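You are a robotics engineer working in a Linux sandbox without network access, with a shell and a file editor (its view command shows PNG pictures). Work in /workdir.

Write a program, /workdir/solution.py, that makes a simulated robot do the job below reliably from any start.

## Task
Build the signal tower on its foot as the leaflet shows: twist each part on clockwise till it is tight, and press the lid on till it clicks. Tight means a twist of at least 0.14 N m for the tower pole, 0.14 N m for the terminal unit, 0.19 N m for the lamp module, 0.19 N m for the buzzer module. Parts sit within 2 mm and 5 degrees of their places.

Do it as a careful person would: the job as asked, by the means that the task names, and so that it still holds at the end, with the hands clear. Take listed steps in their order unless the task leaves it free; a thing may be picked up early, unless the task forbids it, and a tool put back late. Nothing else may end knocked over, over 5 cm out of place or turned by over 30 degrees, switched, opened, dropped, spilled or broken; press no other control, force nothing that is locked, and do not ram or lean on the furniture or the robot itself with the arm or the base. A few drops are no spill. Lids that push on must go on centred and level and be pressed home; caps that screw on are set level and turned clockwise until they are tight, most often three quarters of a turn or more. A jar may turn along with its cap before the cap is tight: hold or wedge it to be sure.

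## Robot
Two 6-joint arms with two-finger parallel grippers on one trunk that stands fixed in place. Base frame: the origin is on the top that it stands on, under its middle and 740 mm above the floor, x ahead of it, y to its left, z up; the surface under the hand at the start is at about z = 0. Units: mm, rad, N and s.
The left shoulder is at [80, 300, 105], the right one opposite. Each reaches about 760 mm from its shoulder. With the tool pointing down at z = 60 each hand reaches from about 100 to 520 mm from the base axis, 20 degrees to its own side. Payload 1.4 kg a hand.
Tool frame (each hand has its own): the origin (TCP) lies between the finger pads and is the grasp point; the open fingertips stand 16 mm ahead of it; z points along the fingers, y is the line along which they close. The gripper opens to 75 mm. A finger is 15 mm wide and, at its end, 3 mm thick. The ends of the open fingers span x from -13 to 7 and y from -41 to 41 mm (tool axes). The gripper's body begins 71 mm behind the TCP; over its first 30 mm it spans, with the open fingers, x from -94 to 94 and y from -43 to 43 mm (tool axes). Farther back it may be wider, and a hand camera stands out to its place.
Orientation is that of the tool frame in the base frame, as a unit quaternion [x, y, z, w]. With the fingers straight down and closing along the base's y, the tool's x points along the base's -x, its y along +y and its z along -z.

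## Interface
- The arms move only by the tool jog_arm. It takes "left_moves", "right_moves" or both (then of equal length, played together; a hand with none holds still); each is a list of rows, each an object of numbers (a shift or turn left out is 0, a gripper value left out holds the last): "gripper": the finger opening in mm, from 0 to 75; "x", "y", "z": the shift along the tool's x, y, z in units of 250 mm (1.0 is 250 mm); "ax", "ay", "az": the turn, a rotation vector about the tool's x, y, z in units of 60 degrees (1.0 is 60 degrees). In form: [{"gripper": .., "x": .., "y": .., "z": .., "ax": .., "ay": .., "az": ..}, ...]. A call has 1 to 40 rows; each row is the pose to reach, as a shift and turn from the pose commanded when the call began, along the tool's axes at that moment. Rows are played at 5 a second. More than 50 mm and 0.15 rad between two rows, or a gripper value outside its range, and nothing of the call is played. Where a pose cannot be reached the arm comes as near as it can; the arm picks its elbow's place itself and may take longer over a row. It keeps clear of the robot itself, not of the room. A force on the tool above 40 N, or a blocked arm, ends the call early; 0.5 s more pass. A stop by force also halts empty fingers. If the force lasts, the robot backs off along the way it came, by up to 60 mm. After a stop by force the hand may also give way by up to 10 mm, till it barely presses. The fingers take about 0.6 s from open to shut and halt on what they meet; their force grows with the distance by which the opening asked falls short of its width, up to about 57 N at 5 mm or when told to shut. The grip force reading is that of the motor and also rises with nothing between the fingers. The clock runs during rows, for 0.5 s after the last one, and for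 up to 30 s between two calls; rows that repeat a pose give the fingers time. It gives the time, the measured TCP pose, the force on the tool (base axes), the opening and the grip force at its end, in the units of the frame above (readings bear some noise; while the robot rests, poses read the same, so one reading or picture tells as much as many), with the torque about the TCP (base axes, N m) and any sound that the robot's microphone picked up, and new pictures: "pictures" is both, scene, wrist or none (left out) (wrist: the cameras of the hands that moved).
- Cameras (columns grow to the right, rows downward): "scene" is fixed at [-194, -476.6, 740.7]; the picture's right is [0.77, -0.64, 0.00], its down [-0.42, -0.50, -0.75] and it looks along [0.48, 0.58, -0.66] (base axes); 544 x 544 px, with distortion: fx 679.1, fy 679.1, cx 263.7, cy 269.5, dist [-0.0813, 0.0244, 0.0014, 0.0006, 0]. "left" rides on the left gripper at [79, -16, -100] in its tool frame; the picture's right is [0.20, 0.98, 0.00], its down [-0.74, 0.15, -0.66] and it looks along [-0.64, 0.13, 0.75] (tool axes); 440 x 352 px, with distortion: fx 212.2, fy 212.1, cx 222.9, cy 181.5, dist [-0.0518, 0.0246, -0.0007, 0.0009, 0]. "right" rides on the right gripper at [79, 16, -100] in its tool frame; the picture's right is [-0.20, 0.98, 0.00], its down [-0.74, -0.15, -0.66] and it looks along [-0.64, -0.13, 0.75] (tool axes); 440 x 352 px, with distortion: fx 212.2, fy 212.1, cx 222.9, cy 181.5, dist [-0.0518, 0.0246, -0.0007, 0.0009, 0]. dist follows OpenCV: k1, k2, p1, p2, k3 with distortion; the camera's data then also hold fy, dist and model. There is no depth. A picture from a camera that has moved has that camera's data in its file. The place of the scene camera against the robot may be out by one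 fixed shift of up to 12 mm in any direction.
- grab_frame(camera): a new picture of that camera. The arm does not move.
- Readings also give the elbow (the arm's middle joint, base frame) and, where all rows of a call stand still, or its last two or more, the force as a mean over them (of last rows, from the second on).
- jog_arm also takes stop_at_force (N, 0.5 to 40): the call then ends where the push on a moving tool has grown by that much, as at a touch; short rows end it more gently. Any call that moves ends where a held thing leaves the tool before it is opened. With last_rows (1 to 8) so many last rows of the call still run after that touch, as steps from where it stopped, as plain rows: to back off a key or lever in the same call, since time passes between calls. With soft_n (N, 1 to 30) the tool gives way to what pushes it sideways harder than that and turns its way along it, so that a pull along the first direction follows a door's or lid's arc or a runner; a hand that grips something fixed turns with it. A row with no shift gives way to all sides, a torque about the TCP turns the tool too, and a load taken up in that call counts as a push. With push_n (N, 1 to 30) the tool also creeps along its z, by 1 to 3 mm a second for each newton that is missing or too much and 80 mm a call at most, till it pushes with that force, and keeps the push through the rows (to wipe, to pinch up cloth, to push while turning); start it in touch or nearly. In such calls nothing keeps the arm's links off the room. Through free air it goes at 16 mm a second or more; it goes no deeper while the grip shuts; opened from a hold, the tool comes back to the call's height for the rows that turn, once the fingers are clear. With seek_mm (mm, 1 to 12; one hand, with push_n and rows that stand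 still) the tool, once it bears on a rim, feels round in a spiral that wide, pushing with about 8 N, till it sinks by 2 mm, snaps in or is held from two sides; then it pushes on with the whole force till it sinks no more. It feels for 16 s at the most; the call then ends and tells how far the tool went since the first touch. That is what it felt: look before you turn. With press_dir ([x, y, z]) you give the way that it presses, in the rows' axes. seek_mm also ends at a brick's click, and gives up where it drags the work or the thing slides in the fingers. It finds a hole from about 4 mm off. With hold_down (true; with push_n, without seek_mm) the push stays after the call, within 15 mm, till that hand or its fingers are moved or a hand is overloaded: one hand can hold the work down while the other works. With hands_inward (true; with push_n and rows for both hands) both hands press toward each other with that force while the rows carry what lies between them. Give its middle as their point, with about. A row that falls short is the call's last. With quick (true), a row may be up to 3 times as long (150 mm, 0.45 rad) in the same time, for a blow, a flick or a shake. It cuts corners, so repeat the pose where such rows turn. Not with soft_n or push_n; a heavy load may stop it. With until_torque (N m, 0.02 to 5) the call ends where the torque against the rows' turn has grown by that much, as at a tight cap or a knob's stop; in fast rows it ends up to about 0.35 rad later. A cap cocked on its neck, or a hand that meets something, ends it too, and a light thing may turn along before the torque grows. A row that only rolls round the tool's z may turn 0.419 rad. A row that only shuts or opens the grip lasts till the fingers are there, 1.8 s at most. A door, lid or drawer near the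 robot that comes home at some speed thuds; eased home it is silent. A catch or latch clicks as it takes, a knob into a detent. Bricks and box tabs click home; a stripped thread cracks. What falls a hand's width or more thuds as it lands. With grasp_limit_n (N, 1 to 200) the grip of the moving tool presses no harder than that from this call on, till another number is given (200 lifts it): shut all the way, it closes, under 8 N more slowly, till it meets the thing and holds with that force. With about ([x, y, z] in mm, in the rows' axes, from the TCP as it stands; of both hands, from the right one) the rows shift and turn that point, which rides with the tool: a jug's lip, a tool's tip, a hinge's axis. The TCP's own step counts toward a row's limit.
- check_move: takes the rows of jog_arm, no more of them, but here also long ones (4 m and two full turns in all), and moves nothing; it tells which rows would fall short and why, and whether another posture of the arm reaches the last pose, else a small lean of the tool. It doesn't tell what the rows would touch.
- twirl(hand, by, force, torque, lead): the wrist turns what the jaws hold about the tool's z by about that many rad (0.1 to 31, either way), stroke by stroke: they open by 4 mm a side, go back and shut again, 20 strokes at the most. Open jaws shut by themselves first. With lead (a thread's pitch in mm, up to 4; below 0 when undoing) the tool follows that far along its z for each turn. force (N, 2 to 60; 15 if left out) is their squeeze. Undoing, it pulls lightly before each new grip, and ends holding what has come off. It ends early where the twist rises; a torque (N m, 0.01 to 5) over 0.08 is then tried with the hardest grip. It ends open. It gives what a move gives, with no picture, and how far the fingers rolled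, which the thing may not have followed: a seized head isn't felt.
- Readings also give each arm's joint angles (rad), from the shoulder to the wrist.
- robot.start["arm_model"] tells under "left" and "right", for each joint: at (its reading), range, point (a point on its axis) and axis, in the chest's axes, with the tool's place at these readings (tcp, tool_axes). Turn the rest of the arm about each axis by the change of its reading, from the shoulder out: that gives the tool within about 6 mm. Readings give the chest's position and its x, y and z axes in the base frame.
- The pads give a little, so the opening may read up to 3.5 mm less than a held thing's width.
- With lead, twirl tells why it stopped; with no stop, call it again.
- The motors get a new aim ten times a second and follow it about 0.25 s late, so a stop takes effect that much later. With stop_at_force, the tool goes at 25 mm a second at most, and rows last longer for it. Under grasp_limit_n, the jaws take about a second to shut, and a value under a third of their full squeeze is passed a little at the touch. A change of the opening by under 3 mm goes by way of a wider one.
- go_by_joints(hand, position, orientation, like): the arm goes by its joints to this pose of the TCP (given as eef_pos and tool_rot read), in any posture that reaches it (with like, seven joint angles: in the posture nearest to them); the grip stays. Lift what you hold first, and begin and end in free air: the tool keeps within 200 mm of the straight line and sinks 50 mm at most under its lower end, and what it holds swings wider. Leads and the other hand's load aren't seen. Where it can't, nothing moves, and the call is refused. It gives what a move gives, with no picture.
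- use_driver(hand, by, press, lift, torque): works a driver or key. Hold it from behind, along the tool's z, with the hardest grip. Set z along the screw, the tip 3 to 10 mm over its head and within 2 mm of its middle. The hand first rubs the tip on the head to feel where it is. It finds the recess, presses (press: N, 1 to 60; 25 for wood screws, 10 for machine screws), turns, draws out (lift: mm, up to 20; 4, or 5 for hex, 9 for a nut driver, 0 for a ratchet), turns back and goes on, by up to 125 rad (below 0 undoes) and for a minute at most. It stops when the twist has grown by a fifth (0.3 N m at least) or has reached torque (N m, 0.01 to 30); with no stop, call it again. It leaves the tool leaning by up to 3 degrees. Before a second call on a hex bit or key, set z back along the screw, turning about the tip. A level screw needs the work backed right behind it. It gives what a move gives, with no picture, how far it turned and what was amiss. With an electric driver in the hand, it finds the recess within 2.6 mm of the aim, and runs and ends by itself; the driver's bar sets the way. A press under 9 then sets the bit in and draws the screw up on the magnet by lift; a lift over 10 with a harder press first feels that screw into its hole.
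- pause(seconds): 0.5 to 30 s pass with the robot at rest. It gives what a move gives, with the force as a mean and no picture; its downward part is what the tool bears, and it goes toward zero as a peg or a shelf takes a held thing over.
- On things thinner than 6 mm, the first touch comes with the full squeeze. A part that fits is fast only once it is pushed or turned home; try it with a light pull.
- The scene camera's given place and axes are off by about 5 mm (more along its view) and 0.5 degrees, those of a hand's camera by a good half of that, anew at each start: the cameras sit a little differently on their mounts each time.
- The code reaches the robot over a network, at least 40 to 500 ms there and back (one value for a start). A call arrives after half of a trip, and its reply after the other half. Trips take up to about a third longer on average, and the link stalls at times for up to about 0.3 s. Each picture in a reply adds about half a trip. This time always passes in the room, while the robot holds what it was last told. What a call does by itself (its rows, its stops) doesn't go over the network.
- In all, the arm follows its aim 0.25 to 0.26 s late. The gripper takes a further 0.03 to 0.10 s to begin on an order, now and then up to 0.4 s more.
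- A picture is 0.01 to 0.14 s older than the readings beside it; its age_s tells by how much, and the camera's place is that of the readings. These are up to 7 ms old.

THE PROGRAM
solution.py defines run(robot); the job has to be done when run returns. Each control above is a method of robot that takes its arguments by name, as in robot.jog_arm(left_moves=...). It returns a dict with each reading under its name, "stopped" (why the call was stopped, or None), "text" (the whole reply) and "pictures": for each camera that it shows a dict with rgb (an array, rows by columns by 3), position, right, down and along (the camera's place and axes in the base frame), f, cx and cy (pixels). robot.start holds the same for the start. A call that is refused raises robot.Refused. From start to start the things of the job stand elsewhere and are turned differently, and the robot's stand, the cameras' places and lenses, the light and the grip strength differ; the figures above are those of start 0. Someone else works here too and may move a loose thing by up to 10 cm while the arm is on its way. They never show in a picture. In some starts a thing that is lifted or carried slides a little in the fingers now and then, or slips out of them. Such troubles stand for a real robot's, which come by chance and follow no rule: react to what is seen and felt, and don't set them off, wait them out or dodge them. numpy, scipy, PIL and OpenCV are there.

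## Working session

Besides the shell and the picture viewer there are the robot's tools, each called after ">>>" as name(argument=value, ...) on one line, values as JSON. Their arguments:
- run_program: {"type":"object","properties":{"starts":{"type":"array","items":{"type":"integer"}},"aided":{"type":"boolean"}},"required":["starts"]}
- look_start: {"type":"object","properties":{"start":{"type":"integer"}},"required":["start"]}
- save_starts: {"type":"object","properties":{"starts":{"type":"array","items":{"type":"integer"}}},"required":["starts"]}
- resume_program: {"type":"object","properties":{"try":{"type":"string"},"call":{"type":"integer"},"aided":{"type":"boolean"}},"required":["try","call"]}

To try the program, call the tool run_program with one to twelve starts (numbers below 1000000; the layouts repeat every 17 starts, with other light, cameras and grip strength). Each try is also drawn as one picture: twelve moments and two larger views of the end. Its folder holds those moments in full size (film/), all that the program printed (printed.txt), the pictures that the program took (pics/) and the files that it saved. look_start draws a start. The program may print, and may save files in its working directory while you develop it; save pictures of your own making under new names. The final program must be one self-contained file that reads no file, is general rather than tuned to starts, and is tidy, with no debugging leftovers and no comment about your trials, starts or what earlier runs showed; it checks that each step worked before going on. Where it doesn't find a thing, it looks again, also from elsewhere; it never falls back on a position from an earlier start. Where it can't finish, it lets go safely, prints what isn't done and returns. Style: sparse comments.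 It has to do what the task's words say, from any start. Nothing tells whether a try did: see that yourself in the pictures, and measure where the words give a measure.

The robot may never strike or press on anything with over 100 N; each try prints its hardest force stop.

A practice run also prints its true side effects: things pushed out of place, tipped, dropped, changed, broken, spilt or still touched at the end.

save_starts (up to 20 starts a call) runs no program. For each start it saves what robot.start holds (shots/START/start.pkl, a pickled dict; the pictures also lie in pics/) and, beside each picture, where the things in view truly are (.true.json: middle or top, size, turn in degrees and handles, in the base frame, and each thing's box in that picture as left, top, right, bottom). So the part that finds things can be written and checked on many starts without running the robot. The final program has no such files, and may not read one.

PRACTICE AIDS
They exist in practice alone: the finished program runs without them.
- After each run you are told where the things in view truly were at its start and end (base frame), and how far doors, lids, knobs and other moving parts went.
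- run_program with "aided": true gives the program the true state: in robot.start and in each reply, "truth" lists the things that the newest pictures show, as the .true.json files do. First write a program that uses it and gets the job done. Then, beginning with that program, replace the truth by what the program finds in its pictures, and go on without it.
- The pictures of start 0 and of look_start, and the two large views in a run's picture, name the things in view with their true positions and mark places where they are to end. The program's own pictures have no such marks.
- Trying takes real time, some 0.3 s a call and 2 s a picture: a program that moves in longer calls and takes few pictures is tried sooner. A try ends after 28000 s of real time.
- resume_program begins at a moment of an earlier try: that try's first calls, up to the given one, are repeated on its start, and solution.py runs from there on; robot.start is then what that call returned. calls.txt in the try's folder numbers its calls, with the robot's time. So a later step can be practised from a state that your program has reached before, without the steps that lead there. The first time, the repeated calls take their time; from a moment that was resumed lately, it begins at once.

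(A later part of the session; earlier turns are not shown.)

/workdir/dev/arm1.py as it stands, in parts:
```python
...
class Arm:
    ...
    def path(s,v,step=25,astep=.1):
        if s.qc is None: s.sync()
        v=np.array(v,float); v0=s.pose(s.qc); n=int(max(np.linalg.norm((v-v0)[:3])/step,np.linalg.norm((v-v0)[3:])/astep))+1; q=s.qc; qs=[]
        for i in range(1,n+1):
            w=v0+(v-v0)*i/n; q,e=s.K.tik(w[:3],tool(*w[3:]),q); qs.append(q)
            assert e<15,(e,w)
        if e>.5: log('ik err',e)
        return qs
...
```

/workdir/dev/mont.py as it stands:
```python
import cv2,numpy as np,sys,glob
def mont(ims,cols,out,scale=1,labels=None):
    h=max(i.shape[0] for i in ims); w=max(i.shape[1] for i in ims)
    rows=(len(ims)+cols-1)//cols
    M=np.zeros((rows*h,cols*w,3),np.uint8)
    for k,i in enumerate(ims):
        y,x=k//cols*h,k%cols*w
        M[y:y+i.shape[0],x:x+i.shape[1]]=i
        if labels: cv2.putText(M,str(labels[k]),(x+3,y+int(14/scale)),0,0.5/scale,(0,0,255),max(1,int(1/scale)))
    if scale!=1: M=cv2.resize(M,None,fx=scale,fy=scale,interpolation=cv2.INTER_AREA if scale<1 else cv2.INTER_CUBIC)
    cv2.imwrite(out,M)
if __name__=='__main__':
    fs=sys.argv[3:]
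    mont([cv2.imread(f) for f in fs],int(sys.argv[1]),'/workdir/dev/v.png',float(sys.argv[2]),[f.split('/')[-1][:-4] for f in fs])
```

```bash
cd /workdir; cp solution.py dev/final_v3.py; rm -rf dev/src_v3; cp -r dev/src dev/src_v3
```

```text
(no output)
```

>>> run_program(starts=[114,115,116,117,118,119,120,121,122,123,124,125])

```text
start 114: the program ran to its end; ended at 706 s after 348 calls; force stops 0; side effects: none; picture: runs/051_start114/film.png
truly, at the start (base frame, mm): tower pole middle [326.0, 55.0, 30.0], turned 169.0 degrees; terminal unit middle [269.0, 1.0, 21.0], turned -92.0 degrees; lamp module middle [422.0, -160.0, 21.0], turned -55.0 degrees; lamp module middle [314.0, 345.0, 21.0], turned -124.0 degrees; lamp module middle [281.0, -108.0, 21.0], turned -172.0 degrees; buzzer module middle [397.0, 126.0, 21.0], turned 138.0 degrees; tower lid middle [368.0, -19.0, 8.0], turned -24.0 degrees; small maze ring middle [456.0, -311.0, 9.0], turned -30.0 degrees; brass nut middle [445.0, -450.0, 8.0], turned -90.0 degrees; clear cover middle [295.0, -430.0, 22.0], turned -70.0 degrees; cover rest middle [295.0, -430.0, 6.0], turned -90.0 degrees; leaflet middle [569.0, 120.0, 133.0], turned -90.0 degrees; ring binder middle [530.0, 620.0, 159.0], turned -90.0 degrees; leaflet middle [591.0, -680.0, 133.0], turned -90.0 degrees
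truly, at the end (base frame, mm): tower pole middle [300.0, 120.0, 44.0], turned -85.0 degrees; terminal unit middle [300.0, 120.0, 85.0], turned 38.0 degrees; lamp module middle [300.0, 120.0, 122.0], turned -49.0 degrees; lamp module middle [300.0, 120.0, 158.0], turned 156.0 degrees; lamp module middle [300.0, 120.0, 194.0], turned 178.0 degrees; buzzer module middle [300.0, 120.0, 230.0], turned 132.0 degrees; tower lid middle [300.0, 120.0, 254.0], turned -9.0 degrees; clear cover middle [295.0, -430.0, 22.0], turned -70.0 degrees; cover rest middle [295.0, -430.0, 6.0], turned -90.0 degrees; small maze ring middle [456.0, -311.0, 9.0], turned -30.0 degrees; brass nut middle [445.0, -450.0, 8.0], turned -90.0 degrees; ring binder middle [530.0, 620.0, 159.0], turned -90.0 degrees; leaflet middle [569.0, 120.0, 133.0], turned -90.0 degrees
The tower is built.

start 115: the program ran to its end; ended at 771 s after 391 calls; force stops 0; side effects: none; picture: runs/051_start115/film.png
truly, at the start (base frame, mm): tower pole middle [256.0, -258.0, 30.0], turned 128.0 degrees; terminal unit middle [393.0, 217.0, 21.0], turned 178.0 degrees; lamp module middle [381.0, 127.0, 21.0], turned 115.0 degrees; lamp module middle [127.0, 171.0, 21.0], turned 93.0 degrees; lamp module middle [278.0, -73.0, 21.0], turned 179.0 degrees; buzzer module middle [276.0, 176.0, 21.0], turned -126.0 degrees; tower lid middle [405.0, -157.0, 8.0], turned 73.0 degrees; small maze ring middle [456.0, -411.0, 9.0], turned -30.0 degrees; ring binder middle [530.0, 520.0, 159.0], turned -90.0 degrees; clear cover middle [295.0, -530.0, 22.0], turned -70.0 degrees; cover rest middle [295.0, -530.0, 6.0], turned -90.0 degrees; brass nut middle [445.0, -550.0, 8.0], turned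 -90.0 degrees; leaflet middle [564.0, 7.0, 133.0], turned -88.0 degrees
truly, at the end (base frame, mm): tower pole middle [300.0, 20.0, 44.0], turned -52.0 degrees; terminal unit middle [300.0, 20.0, 85.0], turned -113.0 degrees; lamp module middle [300.0, 20.0, 122.0], turned 105.0 degrees; lamp module middle [300.0, 20.0, 158.0], turned -12.0 degrees; lamp module middle [300.0, 20.0, 194.0], turned 153.0 degrees; buzzer module middle [300.0, 20.0, 230.0], turned -171.0 degrees; tower lid middle [300.0, 20.0, 254.0], turned 106.0 degrees; clear cover middle [295.0, -530.0, 22.0], turned -70.0 degrees; cover rest middle [295.0, -530.0, 6.0], turned -90.0 degrees; small maze ring middle [456.0, -411.0, 9.0], turned -30.0 degrees; brass nut middle [445.0, -550.0, 8.0], turned -90.0 degrees; ring binder middle [530.0, 520.0, 159.0], turned -90.0 degrees
The tower is built.

start 116: the program ran to its end; ended at 704 s after 366 calls; force stops 0; side effects: none; picture: runs/051_start116/film.png
truly, at the start (base frame, mm): tower pole middle [363.0, -127.0, 30.0], turned -150.0 degrees; terminal unit middle [390.0, 366.0, 21.0], turned -40.0 degrees; lamp module middle [228.0, -30.0, 21.0], turned 115.0 degrees; lamp module middle [154.0, 209.0, 21.0], turned -171.0 degrees; lamp module middle [287.0, -205.0, 21.0], turned -155.0 degrees; buzzer module middle [366.0, 186.0, 21.0], turned 161.0 degrees; tower lid middle [370.0, -10.0, 8.0], turned 137.0 degrees; small maze ring middle [456.0, -361.0, 9.0], turned -30.0 degrees; clear cover middle [295.0, -480.0, 22.0], turned -70.0 degrees; brass nut middle [445.0, -500.0, 8.0], turned -90.0 degrees; cover rest middle [295.0, -480.0, 6.0], turned -90.0 degrees; leaflet middle [581.0, 68.0, 133.0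], turned -91.0 degrees; ring binder middle [530.0, 570.0, 159.0], turned -90.0 degrees
truly, at the end (base frame, mm): tower pole middle [300.0, 70.0, 44.0], turned -37.0 degrees; terminal unit middle [300.0, 70.0, 85.0], turned -16.0 degrees; lamp module middle [300.0, 70.0, 122.0], turned 86.0 degrees; lamp module middle [300.0, 70.0, 158.0], turned 68.0 degrees; lamp module middle [300.0, 70.0, 194.0], turned -135.0 degrees; buzzer module middle [300.0, 70.0, 230.0], turned 97.0 degrees; tower lid middle [300.0, 70.0, 254.0], turned 156.0 degrees; clear cover middle [295.0, -480.0, 22.0], turned -70.0 degrees; cover rest middle [295.0, -480.0, 6.0], turned -90.0 degrees; small maze ring middle [456.0, -361.0, 9.0], turned -30.0 degrees; brass nut middle [445.0, -500.0, 8.0], turned -90.0 degrees; ring binder middle [530.0, 570.0, 159.0], turned -90.0 degrees
The tower is built.

start 117: the program ran to its end; ended at 736 s after 398 calls; force stops 0; side effects: none; picture: runs/051_start117/film.png
truly, at the start (base frame, mm): tower pole middle [225.0, -207.0, 30.0], turned 63.0 degrees; terminal unit middle [391.0, -9.0, 21.0], turned -109.0 degrees; lamp module middle [288.0, -70.0, 21.0], turned -156.0 degrees; lamp module middle [335.0, 154.0, 21.0], turned 4.0 degrees; lamp module middle [145.0, 91.0, 21.0], turned 12.0 degrees; buzzer module middle [156.0, -10.0, 21.0], turned -73.0 degrees; tower lid middle [338.0, 231.0, 8.0], turned -1.0 degrees; small maze ring middle [456.0, -411.0, 9.0], turned -30.0 degrees; ring binder middle [530.0, 520.0, 159.0], turned -90.0 degrees; clear cover middle [295.0, -530.0, 22.0], turned -70.0 degrees; cover rest middle [295.0, -530.0, 6.0], turned -90.0 degrees; brass nut middle [445.0, -550.0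, 8.0], turned -90.0 degrees; leaflet middle [576.0, 35.0, 133.0], turned -92.0 degrees
truly, at the end (base frame, mm): tower pole middle [300.0, 20.0, 44.0], turned -132.0 degrees; terminal unit middle [300.0, 20.0, 85.0], turned -29.0 degrees; lamp module middle [300.0, 20.0, 122.0], turned -179.0 degrees; lamp module middle [300.0, 20.0, 158.0], turned -33.0 degrees; lamp module middle [300.0, 20.0, 194.0], turned -40.0 degrees; buzzer module middle [300.0, 20.0, 230.0], turned -88.0 degrees; tower lid middle [300.0, 20.0, 254.0], turned -40.0 degrees; clear cover middle [295.0, -530.0, 22.0], turned -70.0 degrees; cover rest middle [295.0, -530.0, 6.0], turned -90.0 degrees; small maze ring middle [456.0, -411.0, 9.0], turned -30.0 degrees; brass nut middle [445.0, -550.0, 8.0], turned -90.0 degrees; ring binder middle [530.0, 520.0, 159.0], turned -90.0 degrees
The tower is built.

start 118: the program ran to its end; ended at 799 s after 393 calls; force stops 0; side effects: none; picture: runs/051_start118/film.png
truly, at the start (base frame, mm): tower pole middle [309.0, 271.0, 30.0], turned -173.0 degrees; terminal unit middle [404.0, 271.0, 21.0], turned 64.0 degrees; lamp module middle [208.0, -62.0, 21.0], turned 54.0 degrees; lamp module middle [169.0, 83.0, 21.0], turned -54.0 degrees; buzzer module middle [382.0, 13.0, 21.0], turned -17.0 degrees; tower lid middle [306.0, -26.0, 8.0], turned -171.0 degrees; small maze ring middle [456.0, -311.0, 9.0], turned -30.0 degrees; leaflet middle [578.0, 209.0, 133.0], turned -91.0 degrees; brass nut middle [445.0, -450.0, 8.0], turned -90.0 degrees; clear cover middle [295.0, -430.0, 22.0], turned -70.0 degrees; cover rest middle [295.0, -430.0, 6.0], turned -90.0 degrees; ring binder middle [530.0,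 620.0, 159.0], turned -90.0 degrees; leaflet middle [591.0, -680.0, 133.0], turned -90.0 degrees
truly, at the end (base frame, mm): tower pole middle [300.0, 120.0, 44.0], turned -90.0 degrees; terminal unit middle [300.0, 120.0, 85.0], turned 112.0 degrees; lamp module middle [300.0, 120.0, 122.0], turned 27.0 degrees; lamp module middle [300.0, 120.0, 158.0], turned -99.0 degrees; lamp module middle [300.0, 120.0, 194.0], turned -147.0 degrees; buzzer module middle [300.0, 120.0, 230.0], turned -105.0 degrees; tower lid middle [300.0, 120.0, 254.0], turned -159.0 degrees; clear cover middle [295.0, -430.0, 22.0], turned -70.0 degrees; cover rest middle [295.0, -430.0, 6.0], turned -90.0 degrees; small maze ring middle [456.0, -311.0, 9.0], turned -30.0 degrees; brass nut middle [445.0, -450.0, 8.0], turned -90.0 degrees; leaflet middle [578.0, 209.0, 133.0], turned -91.0 degrees; ring binder middle [530.0, 620.0, 159.0], turned -90.0 degrees
The tower is built.

start 119: the program ran to its end; ended at 735 s after 343 calls; force stops 0; side effects: none; picture: runs/051_start119/film.png
truly, at the start (base frame, mm): tower pole middle [246.0, 40.0, 30.0], turned 21.0 degrees; terminal unit middle [174.0, 167.0, 21.0], turned 10.0 degrees; lamp module middle [388.0, -105.0, 21.0], turned -7.0 degrees; lamp module middle [374.0, 284.0, 21.0], turned -103.0 degrees; lamp module middle [191.0, -132.0, 21.0], turned 40.0 degrees; buzzer module middle [374.0, 54.0, 21.0], turned -136.0 degrees; tower lid middle [173.0, 64.0, 8.0], turned 167.0 degrees; small maze ring middle [456.0, -311.0, 9.0], turned -30.0 degrees; brass nut middle [445.0, -450.0, 8.0], turned -90.0 degrees; clear cover middle [295.0, -430.0, 22.0], turned -70.0 degrees; cover rest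 middle [295.0, -430.0, 6.0], turned -90.0 degrees; leaflet middle [569.0, 120.0, 133.0], turned -90.0 degrees; ring binder middle [530.0, 620.0, 159.0], turned -90.0 degrees; leaflet middle [591.0, -680.0, 133.0], turned -90.0 degrees
truly, at the end (base frame, mm): tower pole middle [300.0, 120.0, 44.0], turned 149.0 degrees; terminal unit middle [300.0, 120.0, 85.0], turned 116.0 degrees; lamp module middle [300.0, 120.0, 122.0], turned -6.0 degrees; lamp module middle [300.0, 120.0, 158.0], turned 170.0 degrees; lamp module middle [300.0, 120.0, 194.0], turned 41.0 degrees; buzzer module middle [300.0, 120.0, 230.0], turned 145.0 degrees; tower lid middle [300.0, 120.0, 254.0], turned 155.0 degrees; clear cover middle [295.0, -430.0, 22.0], turned -70.0 degrees; cover rest middle [295.0, -430.0, 6.0], turned -90.0 degrees; small maze ring middle [456.0, -311.0, 9.0], turned -30.0 degrees; brass nut middle [445.0, -450.0, 8.0], turned -90.0 degrees; ring binder middle [530.0, 620.0, 159.0], turned -90.0 degrees; leaflet middle [569.0, 120.0, 133.0], turned -90.0 degrees
The tower is built.

start 120: the program ran to its end; ended at 790 s after 379 calls; force stops 0; side effects: none; picture: runs/051_start120/film.png
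truly, at the start (base frame, mm): tower pole middle [295.0, 113.0, 30.0], turned 90.0 degrees; terminal unit middle [399.0, 113.0, 21.0], turned -137.0 degrees; lamp module middle [381.0, -103.0, 21.0], turned 7.0 degrees; lamp module middle [307.0, 273.0, 21.0], turned -107.0 degrees; lamp module middle [176.0, -68.0, 21.0], turned 80.0 degrees; tower lid middle [278.0, -200.0, 8.0], turned 53.0 degrees; ring binder middle [530.0, 420.0, 159.0], turned -90.0 degrees; leaflet middle [569.0, -128.0, 133.0], turned -86.0 degrees; small maze ring middle [456.0, -511.0, 9.0], turned -30.0 degrees; clear cover middle [295.0, -630.0, 22.0], turned -70.0 degrees; cover rest middle [295.0, -630.0, 6.0], turned -90.0 degrees; brass nut middle [445.0, -650.0, 8.0], turned -90.0 degrees
truly, at the end (base frame, mm): tower pole middle [300.0, -80.0, 44.0], turned 174.0 degrees; terminal unit middle [300.0, -80.0, 85.0], turned -86.0 degrees; lamp module middle [300.0, -80.0, 122.0], turned 57.0 degrees; lamp module middle [300.0, -80.0, 158.0], turned -167.0 degrees; lamp module middle [300.0, -80.0, 194.0], turned 45.0 degrees; buzzer module middle [300.0, -80.0, 230.0], turned -93.0 degrees; tower lid middle [300.0, -80.0, 254.0], turned 53.0 degrees; clear cover middle [295.0, -630.0, 22.0], turned -70.0 degrees; cover rest middle [295.0, -630.0, 6.0], turned -90.0 degrees; small maze ring middle [456.0, -511.0, 9.0], turned -30.0 degrees; ring binder middle [530.0, 420.0, 159.0], turned -90.0 degrees; brass nut middle [445.0, -650.0, 8.0], turned -90.0 degrees; leaflet middle [569.0, -128.0, 133.0], turned -86.0 degrees
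The tower is built.

start 121: the program ran to its end; ended at 696 s after 350 calls; force stops 0; side effects: none; picture: runs/051_start121/film.png
truly, at the start (base frame, mm): tower pole middle [363.0, -34.0, 30.0], turned 38.0 degrees; terminal unit middle [386.0, 69.0, 21.0], turned -154.0 degrees; lamp module middle [386.0, -150.0, 21.0], turned 62.0 degrees; lamp module middle [399.0, 399.0, 21.0], turned 96.0 degrees; lamp module middle [197.0, 101.0, 21.0], turned 58.0 degrees; buzzer module middle [322.0, 296.0, 21.0], turned -48.0 degrees; tower lid middle [245.0, 14.0, 8.0], turned -13.0 degrees; small maze ring middle [456.0, -311.0, 9.0], turned -30.0 degrees; leaflet middle [573.0, 220.0, 133.0], turned -89.0 degrees; brass nut middle [445.0, -450.0, 8.0], turned -90.0 degrees; clear cover middle [295.0, -430.0, 22.0], turned -70.0 degrees; cover rest middle [295.0, -430.0, 6.0], turned -90.0 degrees; ring binder middle [530.0, 620.0, 159.0], turned -90.0 degrees; leaflet middle [591.0, -680.0, 133.0], turned -90.0 degrees
truly, at the end (base frame, mm): tower pole middle [300.0, 120.0, 44.0], turned 151.0 degrees; terminal unit middle [300.0, 120.0, 85.0], turned -7.0 degrees; lamp module middle [300.0, 120.0, 122.0], turned 70.0 degrees; lamp module middle [300.0, 120.0, 158.0], turned 12.0 degrees; lamp module middle [300.0, 120.0, 194.0], turned 8.0 degrees; buzzer module middle [300.0, 120.0, 230.0], turned -144.0 degrees; tower lid middle [300.0, 120.0, 254.0], turned 6.0 degrees; clear cover middle [295.0, -430.0, 22.0], turned -70.0 degrees; cover rest middle [295.0, -430.0, 6.0], turned -90.0 degrees; small maze ring middle [456.0, -311.0, 9.0], turned -30.0 degrees; brass nut middle [445.0, -450.0, 8.0], turned -90.0 degrees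; leaflet middle [573.0, 220.0, 133.0], turned -89.0 degrees; ring binder middle [530.0, 620.0, 159.0], turned -90.0 degrees
The tower is built.

start 122: the program ran to its end; ended at 977 s after 411 calls; force stops 0; side effects: none; picture: runs/051_start122/film.png
truly, at the start (base frame, mm): tower pole middle [191.0, -192.0, 30.0], turned 122.0 degrees; terminal unit middle [184.0, 54.0, 21.0], turned 99.0 degrees; lamp module middle [255.0, -115.0, 21.0], turned 100.0 degrees; lamp module middle [295.0, 291.0, 21.0], turned 135.0 degrees; lamp module middle [120.0, -72.0, 21.0], turned -46.0 degrees; buzzer module middle [372.0, 84.0, 21.0], turned -136.0 degrees; tower lid middle [256.0, 144.0, 8.0], turned -108.0 degrees; small maze ring middle [456.0, -411.0, 9.0], turned -30.0 degrees; ring binder middle [530.0, 520.0, 159.0], turned -90.0 degrees; clear cover middle [295.0, -530.0, 22.0], turned -70.0 degrees; cover rest middle [295.0, -530.0, 6.0], turned -90.0 degrees; brass nut middle [445.0, -550.0, 8.0], turned -90.0 degrees; leaflet middle [537.0, -30.0, 133.0], turned -95.0 degrees
truly, at the end (base frame, mm): tower pole middle [300.0, 20.0, 44.0], turned -72.0 degrees; terminal unit middle [300.0, 20.0, 85.0], turned 136.0 degrees; lamp module middle [300.0, 20.0, 122.0], turned 74.0 degrees; lamp module middle [300.0, 20.0, 158.0], turned 42.0 degrees; lamp module middle [300.0, 20.0, 194.0], turned -48.0 degrees; buzzer module middle [300.0, 20.0, 230.0], turned -147.0 degrees; tower lid middle [300.0, 20.0, 254.0], turned -122.0 degrees; clear cover middle [295.0, -530.0, 22.0], turned -70.0 degrees; cover rest middle [295.0, -530.0, 6.0], turned -90.0 degrees; small maze ring middle [456.0, -411.0, 9.0], turned -30.0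 degrees; brass nut middle [445.0, -550.0, 8.0], turned -90.0 degrees; ring binder middle [530.0, 520.0, 159.0], turned -90.0 degrees
terminal unit: it is not where it was
The tower is built.

start 123: the program ran to its end; ended at 1133 s after 511 calls; force stops 0; side effects: none; picture: runs/051_start123/film.png
truly, at the start (base frame, mm): tower pole middle [364.0, 139.0, 30.0], turned 175.0 degrees; terminal unit middle [191.0, 201.0, 21.0], turned -37.0 degrees; lamp module middle [254.0, -162.0, 21.0], turned 96.0 degrees; lamp module middle [402.0, 421.0, 21.0], turned -147.0 degrees; lamp module middle [152.0, 42.0, 21.0], turned 82.0 degrees; buzzer module middle [313.0, 279.0, 21.0], turned -17.0 degrees; tower lid middle [319.0, -10.0, 8.0], turned 120.0 degrees; small maze ring middle [456.0, -311.0, 9.0], turned -30.0 degrees; brass nut middle [445.0, -450.0, 8.0], turned -90.0 degrees; clear cover middle [295.0, -430.0, 22.0], turned -70.0 degrees; cover rest middle [295.0, -430.0, 6.0], turned -90.0 degrees; leaflet middle [516.0, 113.0, 133.0], turned -87.0 degrees; ring binder middle [530.0, 620.0, 159.0], turned -90.0 degrees; leaflet middle [591.0, -680.0, 133.0], turned -90.0 degrees
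truly, at the end (base frame, mm): tower pole middle [300.0, 120.0, 44.0], turned -122.0 degrees; terminal unit middle [300.0, 120.0, 85.0], turned 24.0 degrees; lamp module middle [300.0, 120.0, 122.0], turned 106.0 degrees; lamp module middle [300.0, 120.0, 158.0], turned 126.0 degrees; lamp module middle [300.0, 120.0, 194.0], turned 75.0 degrees; buzzer module middle [300.0, 120.0, 230.0], turned -68.0 degrees; tower lid middle [300.0, 120.0, 254.0], turned -177.0 degrees; clear cover middle [295.0, -430.0, 22.0], turned -70.0 degrees; cover rest middle [295.0, -430.0, 6.0], turned -90.0 degrees; small maze ring middle [456.0, -311.0, 9.0], turned -30.0 degrees; brass nut middle [445.0, -450.0, 8.0], turned -90.0 degrees; leaflet middle [516.0, 113.0, 133.0], turned -87.0 degrees; ring binder middle [530.0, 620.0, 159.0], turned -90.0 degrees
red lamp: it is not on the tower
red lamp: the lid has been moved
The tower is built.

start 124: the program ran to its end; ended at 685 s after 345 calls; force stops 0; side effects: none; picture: runs/051_start124/film.png
truly, at the start (base frame, mm): tower pole middle [181.0, -69.0, 30.0], turned -115.0 degrees; terminal unit middle [221.0, 58.0, 21.0], turned -106.0 degrees; lamp module middle [303.0, -70.0, 21.0], turned 169.0 degrees; lamp module middle [190.0, 284.0, 21.0], turned -102.0 degrees; lamp module middle [350.0, 34.0, 21.0], turned 43.0 degrees; buzzer module middle [299.0, 300.0, 21.0], turned -63.0 degrees; tower lid middle [426.0, 221.0, 8.0], turned -38.0 degrees; small maze ring middle [456.0, -261.0, 9.0], turned -30.0 degrees; brass nut middle [445.0, -400.0, 8.0], turned -90.0 degrees; clear cover middle [295.0, -380.0, 22.0], turned -70.0 degrees; cover rest middle [295.0, -380.0, 6.0], turned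 -90.0 degrees; leaflet middle [587.0, 303.0, 133.0], turned -90.0 degrees; leaflet middle [591.0, -630.0, 133.0], turned -90.0 degrees; ring binder middle [530.0, 670.0, 159.0], turned -90.0 degrees
truly, at the end (base frame, mm): lamp module middle [300.0, 170.0, 122.0], turned 165.0 degrees; lamp module middle [300.0, 170.0, 158.0], turned 152.0 degrees; lamp module middle [300.0, 170.0, 194.0], turned 8.0 degrees; buzzer module middle [300.0, 170.0, 230.0], turned -105.0 degrees; tower lid middle [300.0, 170.0, 254.0], turned -55.0 degrees; clear cover middle [295.0, -380.0, 22.0], turned -70.0 degrees; cover rest middle [295.0, -380.0, 6.0], turned -90.0 degrees; small maze ring middle [456.0, -261.0, 9.0], turned -30.0 degrees; brass nut middle [445.0, -400.0, 8.0], turned -90.0 degrees; leaflet middle [587.0, 303.0, 133.0], turned -90.0 degrees
The tower is built.

start 125: the program ran to its end; ended at 741 s after 352 calls; force stops 0; side effects: none; picture: runs/051_start125/film.png
truly, at the start (base frame, mm): tower pole middle [210.0, 176.0, 30.0], turned 45.0 degrees; terminal unit middle [187.0, -38.0, 21.0], turned -28.0 degrees; lamp module middle [289.0, -190.0, 21.0], turned -85.0 degrees; lamp module middle [355.0, 76.0, 21.0], turned -76.0 degrees; lamp module middle [138.0, -184.0, 21.0], turned 28.0 degrees; buzzer module middle [201.0, 85.0, 21.0], turned 19.0 degrees; tower lid middle [370.0, -215.0, 8.0], turned -98.0 degrees; small maze ring middle [456.0, -411.0, 9.0], turned -30.0 degrees; ring binder middle [530.0, 520.0, 159.0], turned -90.0 degrees; clear cover middle [295.0, -530.0, 22.0], turned -70.0 degrees; cover rest middle [295.0, -530.0, 6.0], turned -90.0 degrees; brass nut middle [445.0, -550.0, 8.0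], turned -90.0 degrees; leaflet middle [539.0, -9.0, 133.0], turned -89.0 degrees
truly, at the end (base frame, mm): tower pole middle [300.0, 20.0, 44.0], turned 123.0 degrees; terminal unit middle [300.0, 20.0, 85.0], turned 100.0 degrees; lamp module middle [300.0, 20.0, 122.0], turned -92.0 degrees; lamp module middle [300.0, 20.0, 158.0], turned -134.0 degrees; lamp module middle [300.0, 20.0, 194.0], turned 82.0 degrees; buzzer module middle [300.0, 20.0, 230.0], turned -38.0 degrees; tower lid middle [300.0, 20.0, 254.0], turned -60.0 degrees; clear cover middle [295.0, -530.0, 22.0], turned -70.0 degrees; cover rest middle [295.0, -530.0, 6.0], turned -90.0 degrees; small maze ring middle [456.0, -411.0, 9.0], turned -30.0 degrees; brass nut middle [445.0, -550.0, 8.0], turned -90.0 degrees
amber lamp: it is not where it was
The tower is built.
```

```bash
cd /workdir; ls runs/051_start123 runs/051_start123/film; cat dev/e1.py | head -20; rm -f dev/v.png; python3 - <<'EOF'
import sys,glob,cv2
sys.path.insert(0,'dev')
from mont import mont
ims=[];lab=[]
for d in sorted(glob.glob('runs/051_*')):
    im=cv2.imread(d+'/film.png')
    ims.append(im[600:1000,120:520]); lab.append(d[-3:])
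mont(ims,4,'dev/v.png',1,lab)
EOF
```

```text
runs/051_start123:
calls.txt
film
film.png
pics
printed.txt
solution.py

runs/051_start123/film:
00_0s.png
01_39s.png
02_103s.png
03_133s.png
04_186s.png
05_270s.png
06_372s.png
07_522s.png
08_726s.png
09_856s.png
10_1007s.png
11_1133s.png
import sys,glob,os; sys.path.insert(0,'/workdir/dev')
from o1 import *
from multiprocessing import Pool
KEY=lambda n:{'pole': 'tower pole', 'lid': 'tower lid', 'buzzer': 'buzzer module'}.get(n, 'lamp module' if 'lamp' in n else n)
DIRS=[d for p in ('021_*','022_*','036_*','037_*','038_*','039_*') for d in sorted(glob.glob('/workdir/runs/'+p))]
def one(d):
    log={}
    sol.note=lambda *a,**k: a[0]=='search' and log.__setitem__(a[1],a[3])
    b,pics=offline(d,14 if d[14:17] in('021','022') else 16); TT=load(d)[0][2].get('truth') or []
    row=[]
    for n in CUES:
        L=log.get(n,[]); best=L[0] if L else (0,[0,0]); second=max([s for s,p in L if norm(np.subtract(p,best[1]))>40],default=0)
        T=[t for t in TT if t['name']==KEY(n)]; err=min([norm((b.known[n].origin-t['centre'])[:2]) for t in T],default=-1) if n in b.known else 999
        row.append(f"{best[0]:.2f}/{second:.2f}"+('!%d'%err if err>25 else ''))
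    for a in b.arms: a.robot=a.reply=None
    b.failures=None
    pickle.dump((b,pics),open('/tmp/sv_'+d[14:]+'.pkl','wb'))
    return d[14:]+' '+' '.join(row)
if __name__=='__main__':
    dirs=[d for p in sys.argv[1:] for d in sorted(glob.glob('/workdir/runs/'+p))] or DIRS
```

View /workdir/dev/v.png

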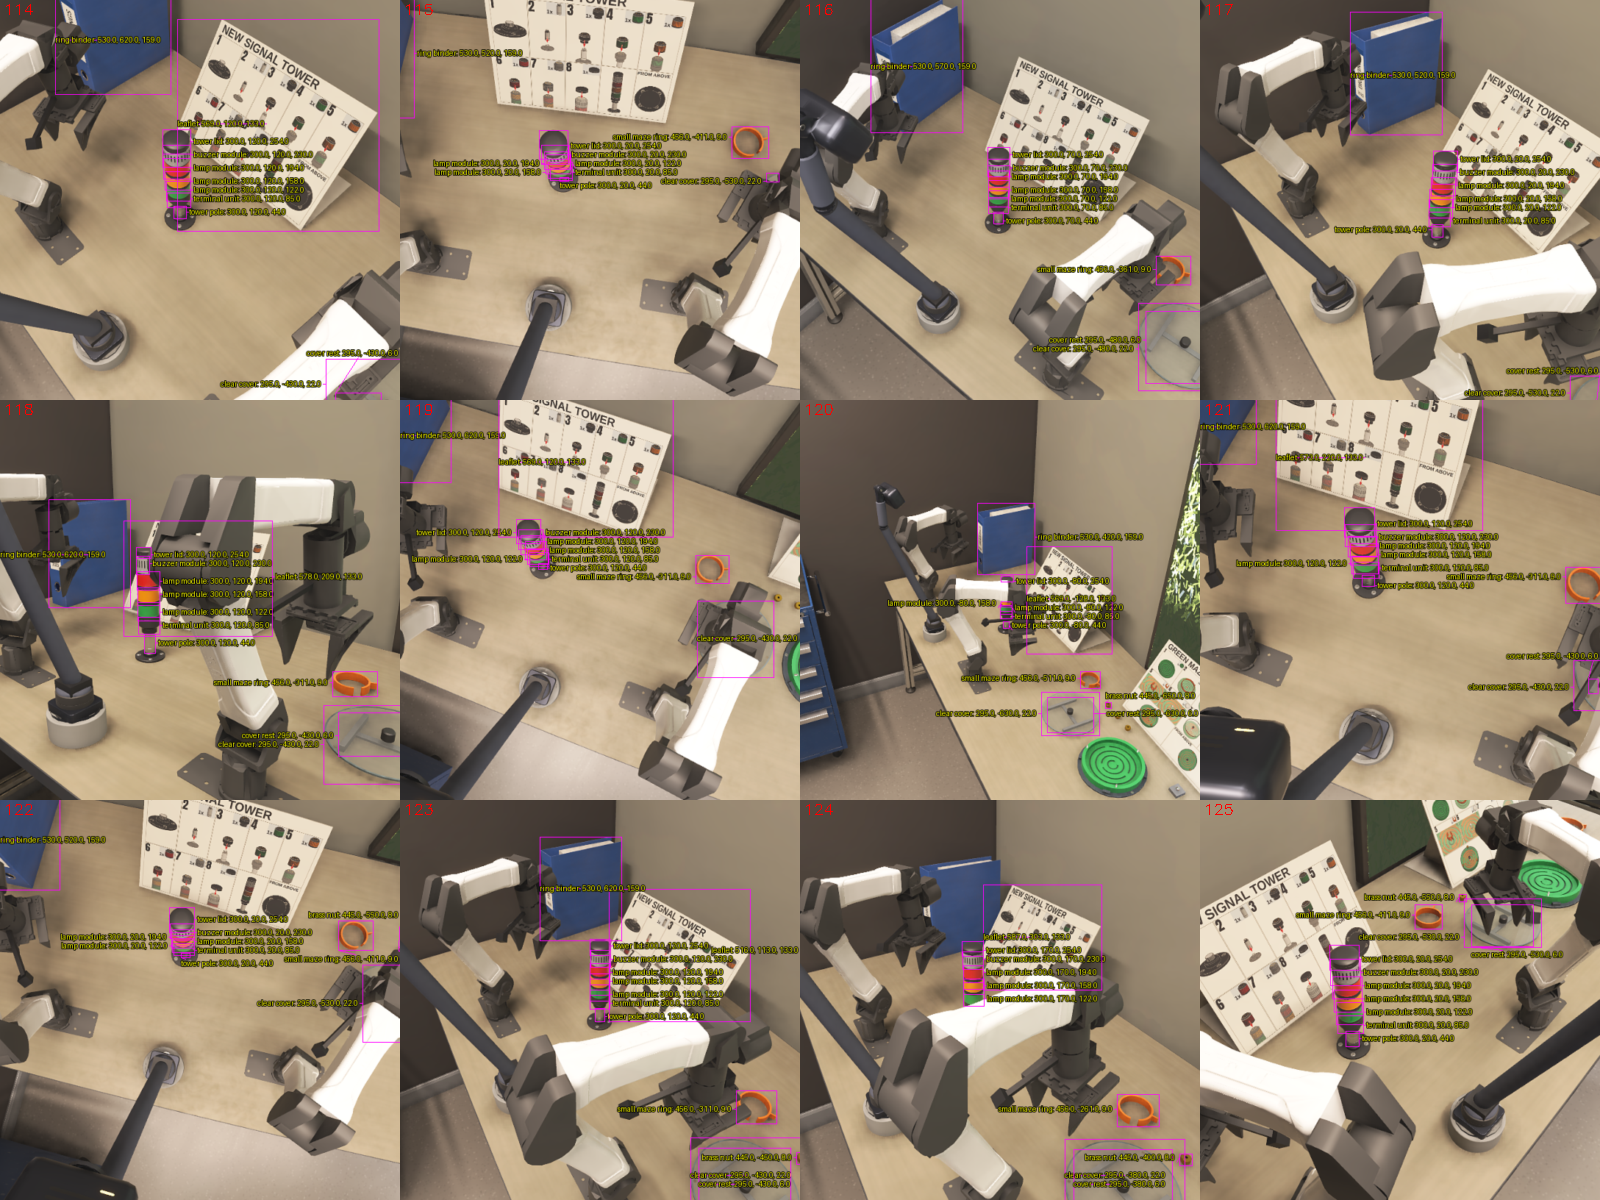

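View /workdir/runs/051_start123/film.png

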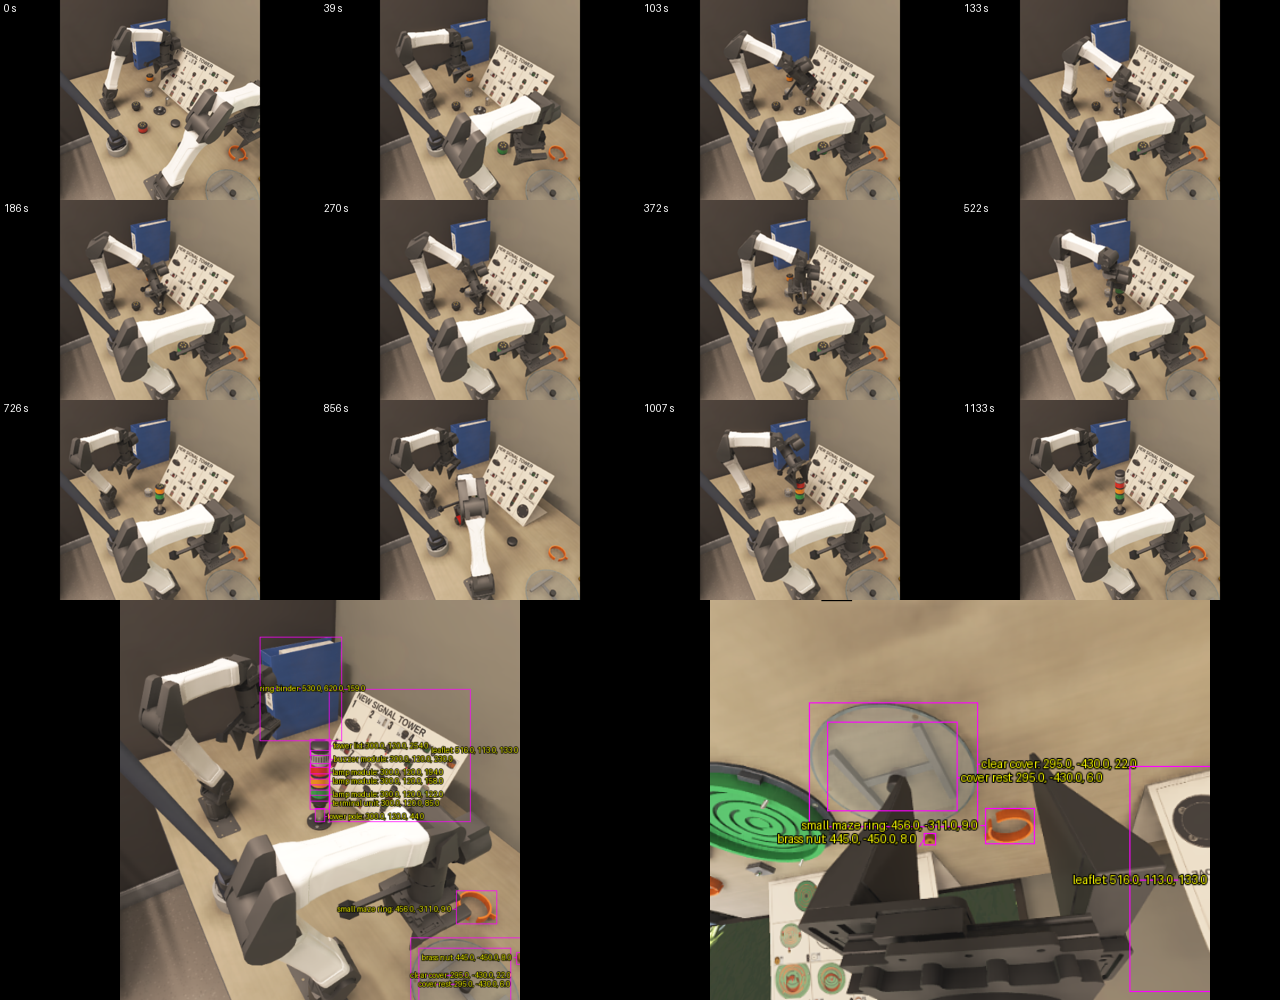

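```bash
cd /workdir; ls runs/051_start123/pics | tr '\n' ' ' | cut -c1-200; echo; ls runs/051_start123/pics | wc -l; awk '{t=$0; print substr(t,1,170)}' runs/051_start123/calls.txt | sed -n 325,375p; ls runs/051_start123/pics | grep png | tr '\n' ' '
```

```text
000_left.json 000_left.png 000_right.json 000_right.png 000_scene.json 000_scene.png 007_left.json 007_left.png 010_left.json 010_left.png 012_left.json 012_left.png 015_left.json 015_left.png 017_lef

224
325 710.9 s jog_arm
326 711.8 s jog_arm
327 725.7 s jog_arm
328 730.5 s jog_arm
329 731.5 s jog_arm
330 737.9 s jog_arm
331 738.9 s jog_arm
332 742.5 s jog_arm
333 743.5 s jog_arm
334 749.5 s jog_arm
335 750.4 s jog_arm
336 757.5 s jog_arm
337 758.4 s jog_arm
338 760.8 s jog_arm
339 762.1 s jog_arm
340 763.8 s jog_arm
341 769.6 s jog_arm
342 770.5 s jog_arm
343 772.2 s jog_arm
344 773.2 s jog_arm
345 774.5 s jog_arm
346 775.6 s jog_arm
347 778.5 s jog_arm
348 779.9 s jog_arm
349 780.8 s jog_arm
350 782.6 s jog_arm
351 786.3 s jog_arm
352 787.6 s jog_arm
353 789.2 s jog_arm
354 790.3 s jog_arm
355 791.6 s jog_arm
356 792.6 s jog_arm
357 794.1 s jog_arm
358 795.7 s jog_arm
359 801.2 s jog_arm
360 805.0 s jog_arm
361 805.9 s jog_arm
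362 811.0 s jog_arm
363 811.9 s jog_arm
364 818.7 s jog_arm
365 819.6 s jog_arm
366 824.5 s jog_arm
367 825.5 s jog_arm
368 839.2 s jog_arm
369 844.9 s jog_arm
370 845.8 s jog_arm
371 847.5 s jog_arm
372 848.5 s jog_arm
373 849.8 s jog_arm
374 850.9 s jog_arm
375 852.0 s jog_arm
000_left.png 000_right.png 000_scene.png 007_left.png 010_left.png 012_left.png 015_left.png 017_left.png 020_left.png 022_left.png 025_left.png 029_right.png 031_right.png 034_right.png 036_right.png 039_right.png 041_right.png 044_right.png 046_right.png 054_left.png 056_left.png 067_left.png 071_left.png 073_left.png 082_left.png 085_left.png 170_left.png 173_left.png 176_left.png 180_left.png 183_left.png 185_left.png 194_left.png 197_left.png 199_left.png 254_left.png 257_left.png 259_left.png 265_left.png 269_left.png 271_left.png 274_left.png 276_left.png 285_left.png 289_left.png 291_left.png 296_left.png 300_left.png 302_left.png 310_left.png 312_left.png 314_left.png 323_left.png 328_right.png 330_right.png 335_right.png 339_right.png 342_right.png 347_right.png 349_right.png 365_left.png 367_left.png 369_left.png 371_left.png 375_right.png 377_right.png 379_right.png 381_right.png 383_right.png 389_right.png 391_right.png 396_right.png 408_left.png 411_left.png 413_left.png 415_left.png 418_right.png 420_right.png 428_right.png 431_right.png 433_left.png 435_left.png 443_left.png 457_right.png 459_right.png 461_right.png 463_right.png 467_left.png 469_left.png 474_left.png 477_left.png 479_left.png 482_left.png 484_left.png 493_left.png 496_left.png 498_left.png 502_left.png 505_left.png 507_left.png 510_left.png 512_left.png 527_left.png 531_right.png 533_right.png 538_right.png 541_right.png 544_right.png 547_right.png 555_right.png 558_right.png 563_right.png 
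```

```bash
cd /workdir; rm -f dev/v.png; python3 - <<'EOF'
import sys,glob,cv2
sys.path.insert(0,'dev')
from mont import mont
ims=[];lab=[]
for f in sorted(glob.glob('runs/051_start123/pics/*.png')):
    n=int(f.split('/')[-1][:3])
    if 323<=n<=383:
        ims.append(cv2.imread(f)[::-1,::-1].copy()); lab.append(f.split('/')[-1])
mont(ims,4,'dev/v.png',.9,lab)
EOF
head -c 600 runs/051_start123/pics/347_right.json; cat runs/051_start123/printed.txt
```

```text
{"position": [331.2, -14.2, 237.8], "right": [-0.9726, -0.2033, 0.1126], "down": [0.1044, 0.0507, 0.9932], "along": [-0.2077, 0.9778, -0.0281], "f": 212.2, "cx": 222.9, "cy": 181.5, "fy": 212.1, "dist": [-0.0518, 0.0246, -0.0007, 0.0009, 0], "model": "radial", "age_s": 0.038}red lamp: it is not on the tower
red lamp: the lid has been moved
The tower is built.
```

View /workdir/dev/v.png

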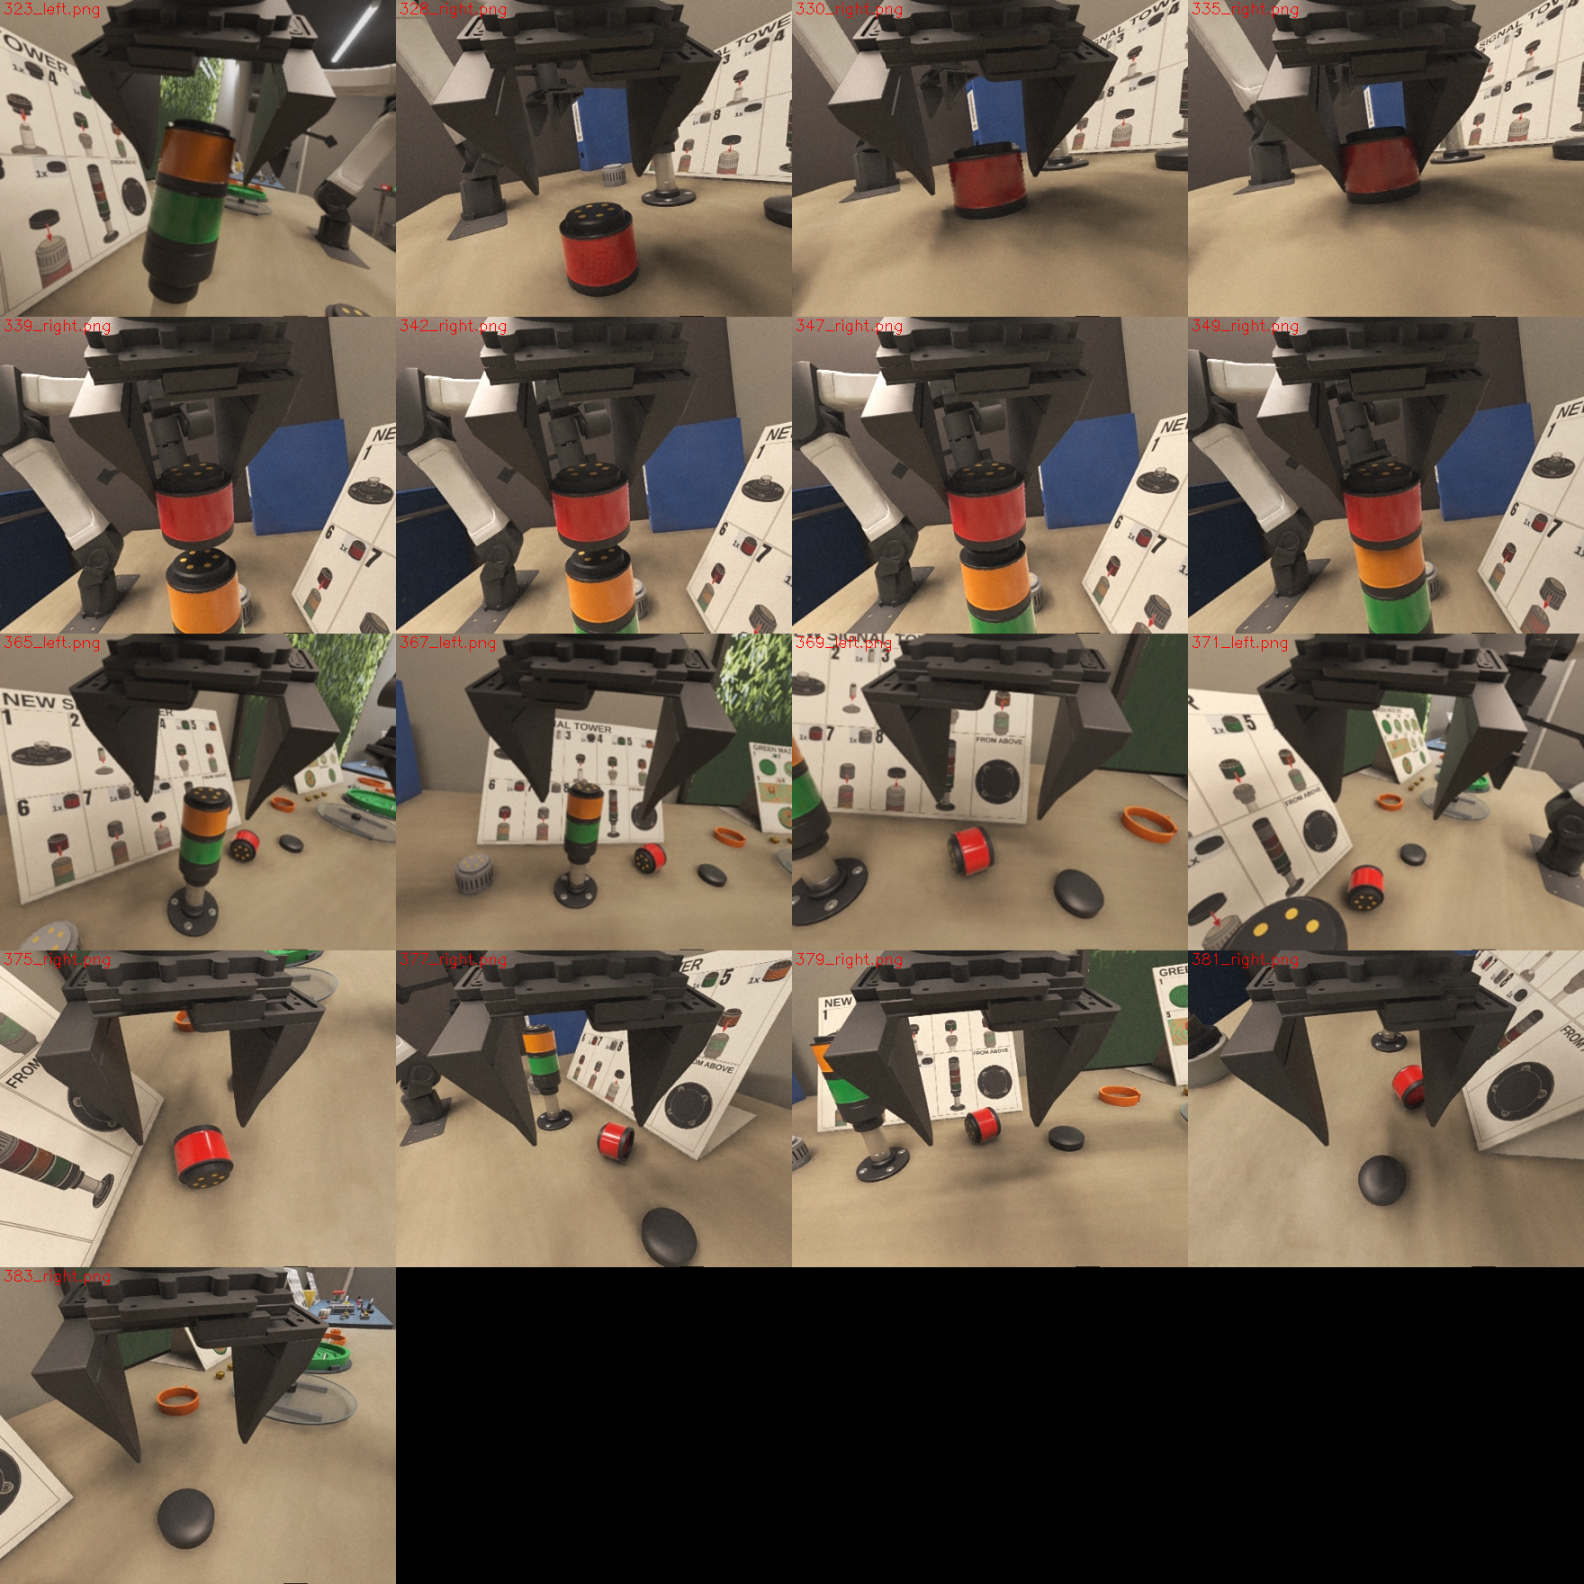

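```bash
cd /workdir; sed -n 284,327p runs/051_start123/calls.txt | tr '\n' ';'; echo; head -3 runs/051_start123/calls.txt; rm -f dev/v.png; python3 - <<'EOF'
import sys,glob,cv2
sys.path.insert(0,'dev')
from mont import mont
ims=[];lab=[]
for n in (347,349):
    f=f'runs/051_start123/pics/{n}_right.png'
    ims.append(cv2.resize(cv2.imread(f)[::-1,::-1][130:352,140:300],None,fx=4,fy=4,interpolation=cv2.INTER_CUBIC)); lab.append(n)
mont(ims,2,'dev/v.png',1,lab)
EOF
```

```text
284 632.5 s jog_arm;285 633.5 s jog_arm;286 635.4 s jog_arm;287 636.3 s jog_arm;288 637.6 s jog_arm;289 638.8 s jog_arm;290 641.7 s jog_arm;291 643.0 s jog_arm;292 644.0 s jog_arm;293 645.8 s jog_arm;294 650.0 s jog_arm;295 650.9 s jog_arm;296 652.5 s jog_arm;297 653.8 s jog_arm;298 654.8 s jog_arm;299 656.4 s jog_arm;300 657.5 s jog_arm;301 658.7 s jog_arm;302 659.9 s jog_arm;303 660.8 s jog_arm;304 662.8 s jog_arm;305 663.7 s jog_arm;306 664.9 s jog_arm;307 666.4 s jog_arm;308 669.8 s jog_arm;309 671.1 s jog_arm;310 672.2 s jog_arm;311 673.5 s jog_arm;312 674.6 s jog_arm;313 675.8 s jog_arm;314 681.3 s jog_arm;315 682.2 s jog_arm;316 684.0 s jog_arm;317 685.7 s jog_arm;318 691.8 s jog_arm;319 695.7 s jog_arm;320 696.7 s jog_arm;321 698.9 s jog_arm;322 699.9 s jog_arm;323 706.3 s jog_arm;324 707.2 s jog_arm;325 710.9 s jog_arm;326 711.8 s jog_arm;327 725.7 s jog_arm;
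1 1.3 s go_by_joints
2 3.4 s jog_arm
3 4.4 s go_by_joints
```

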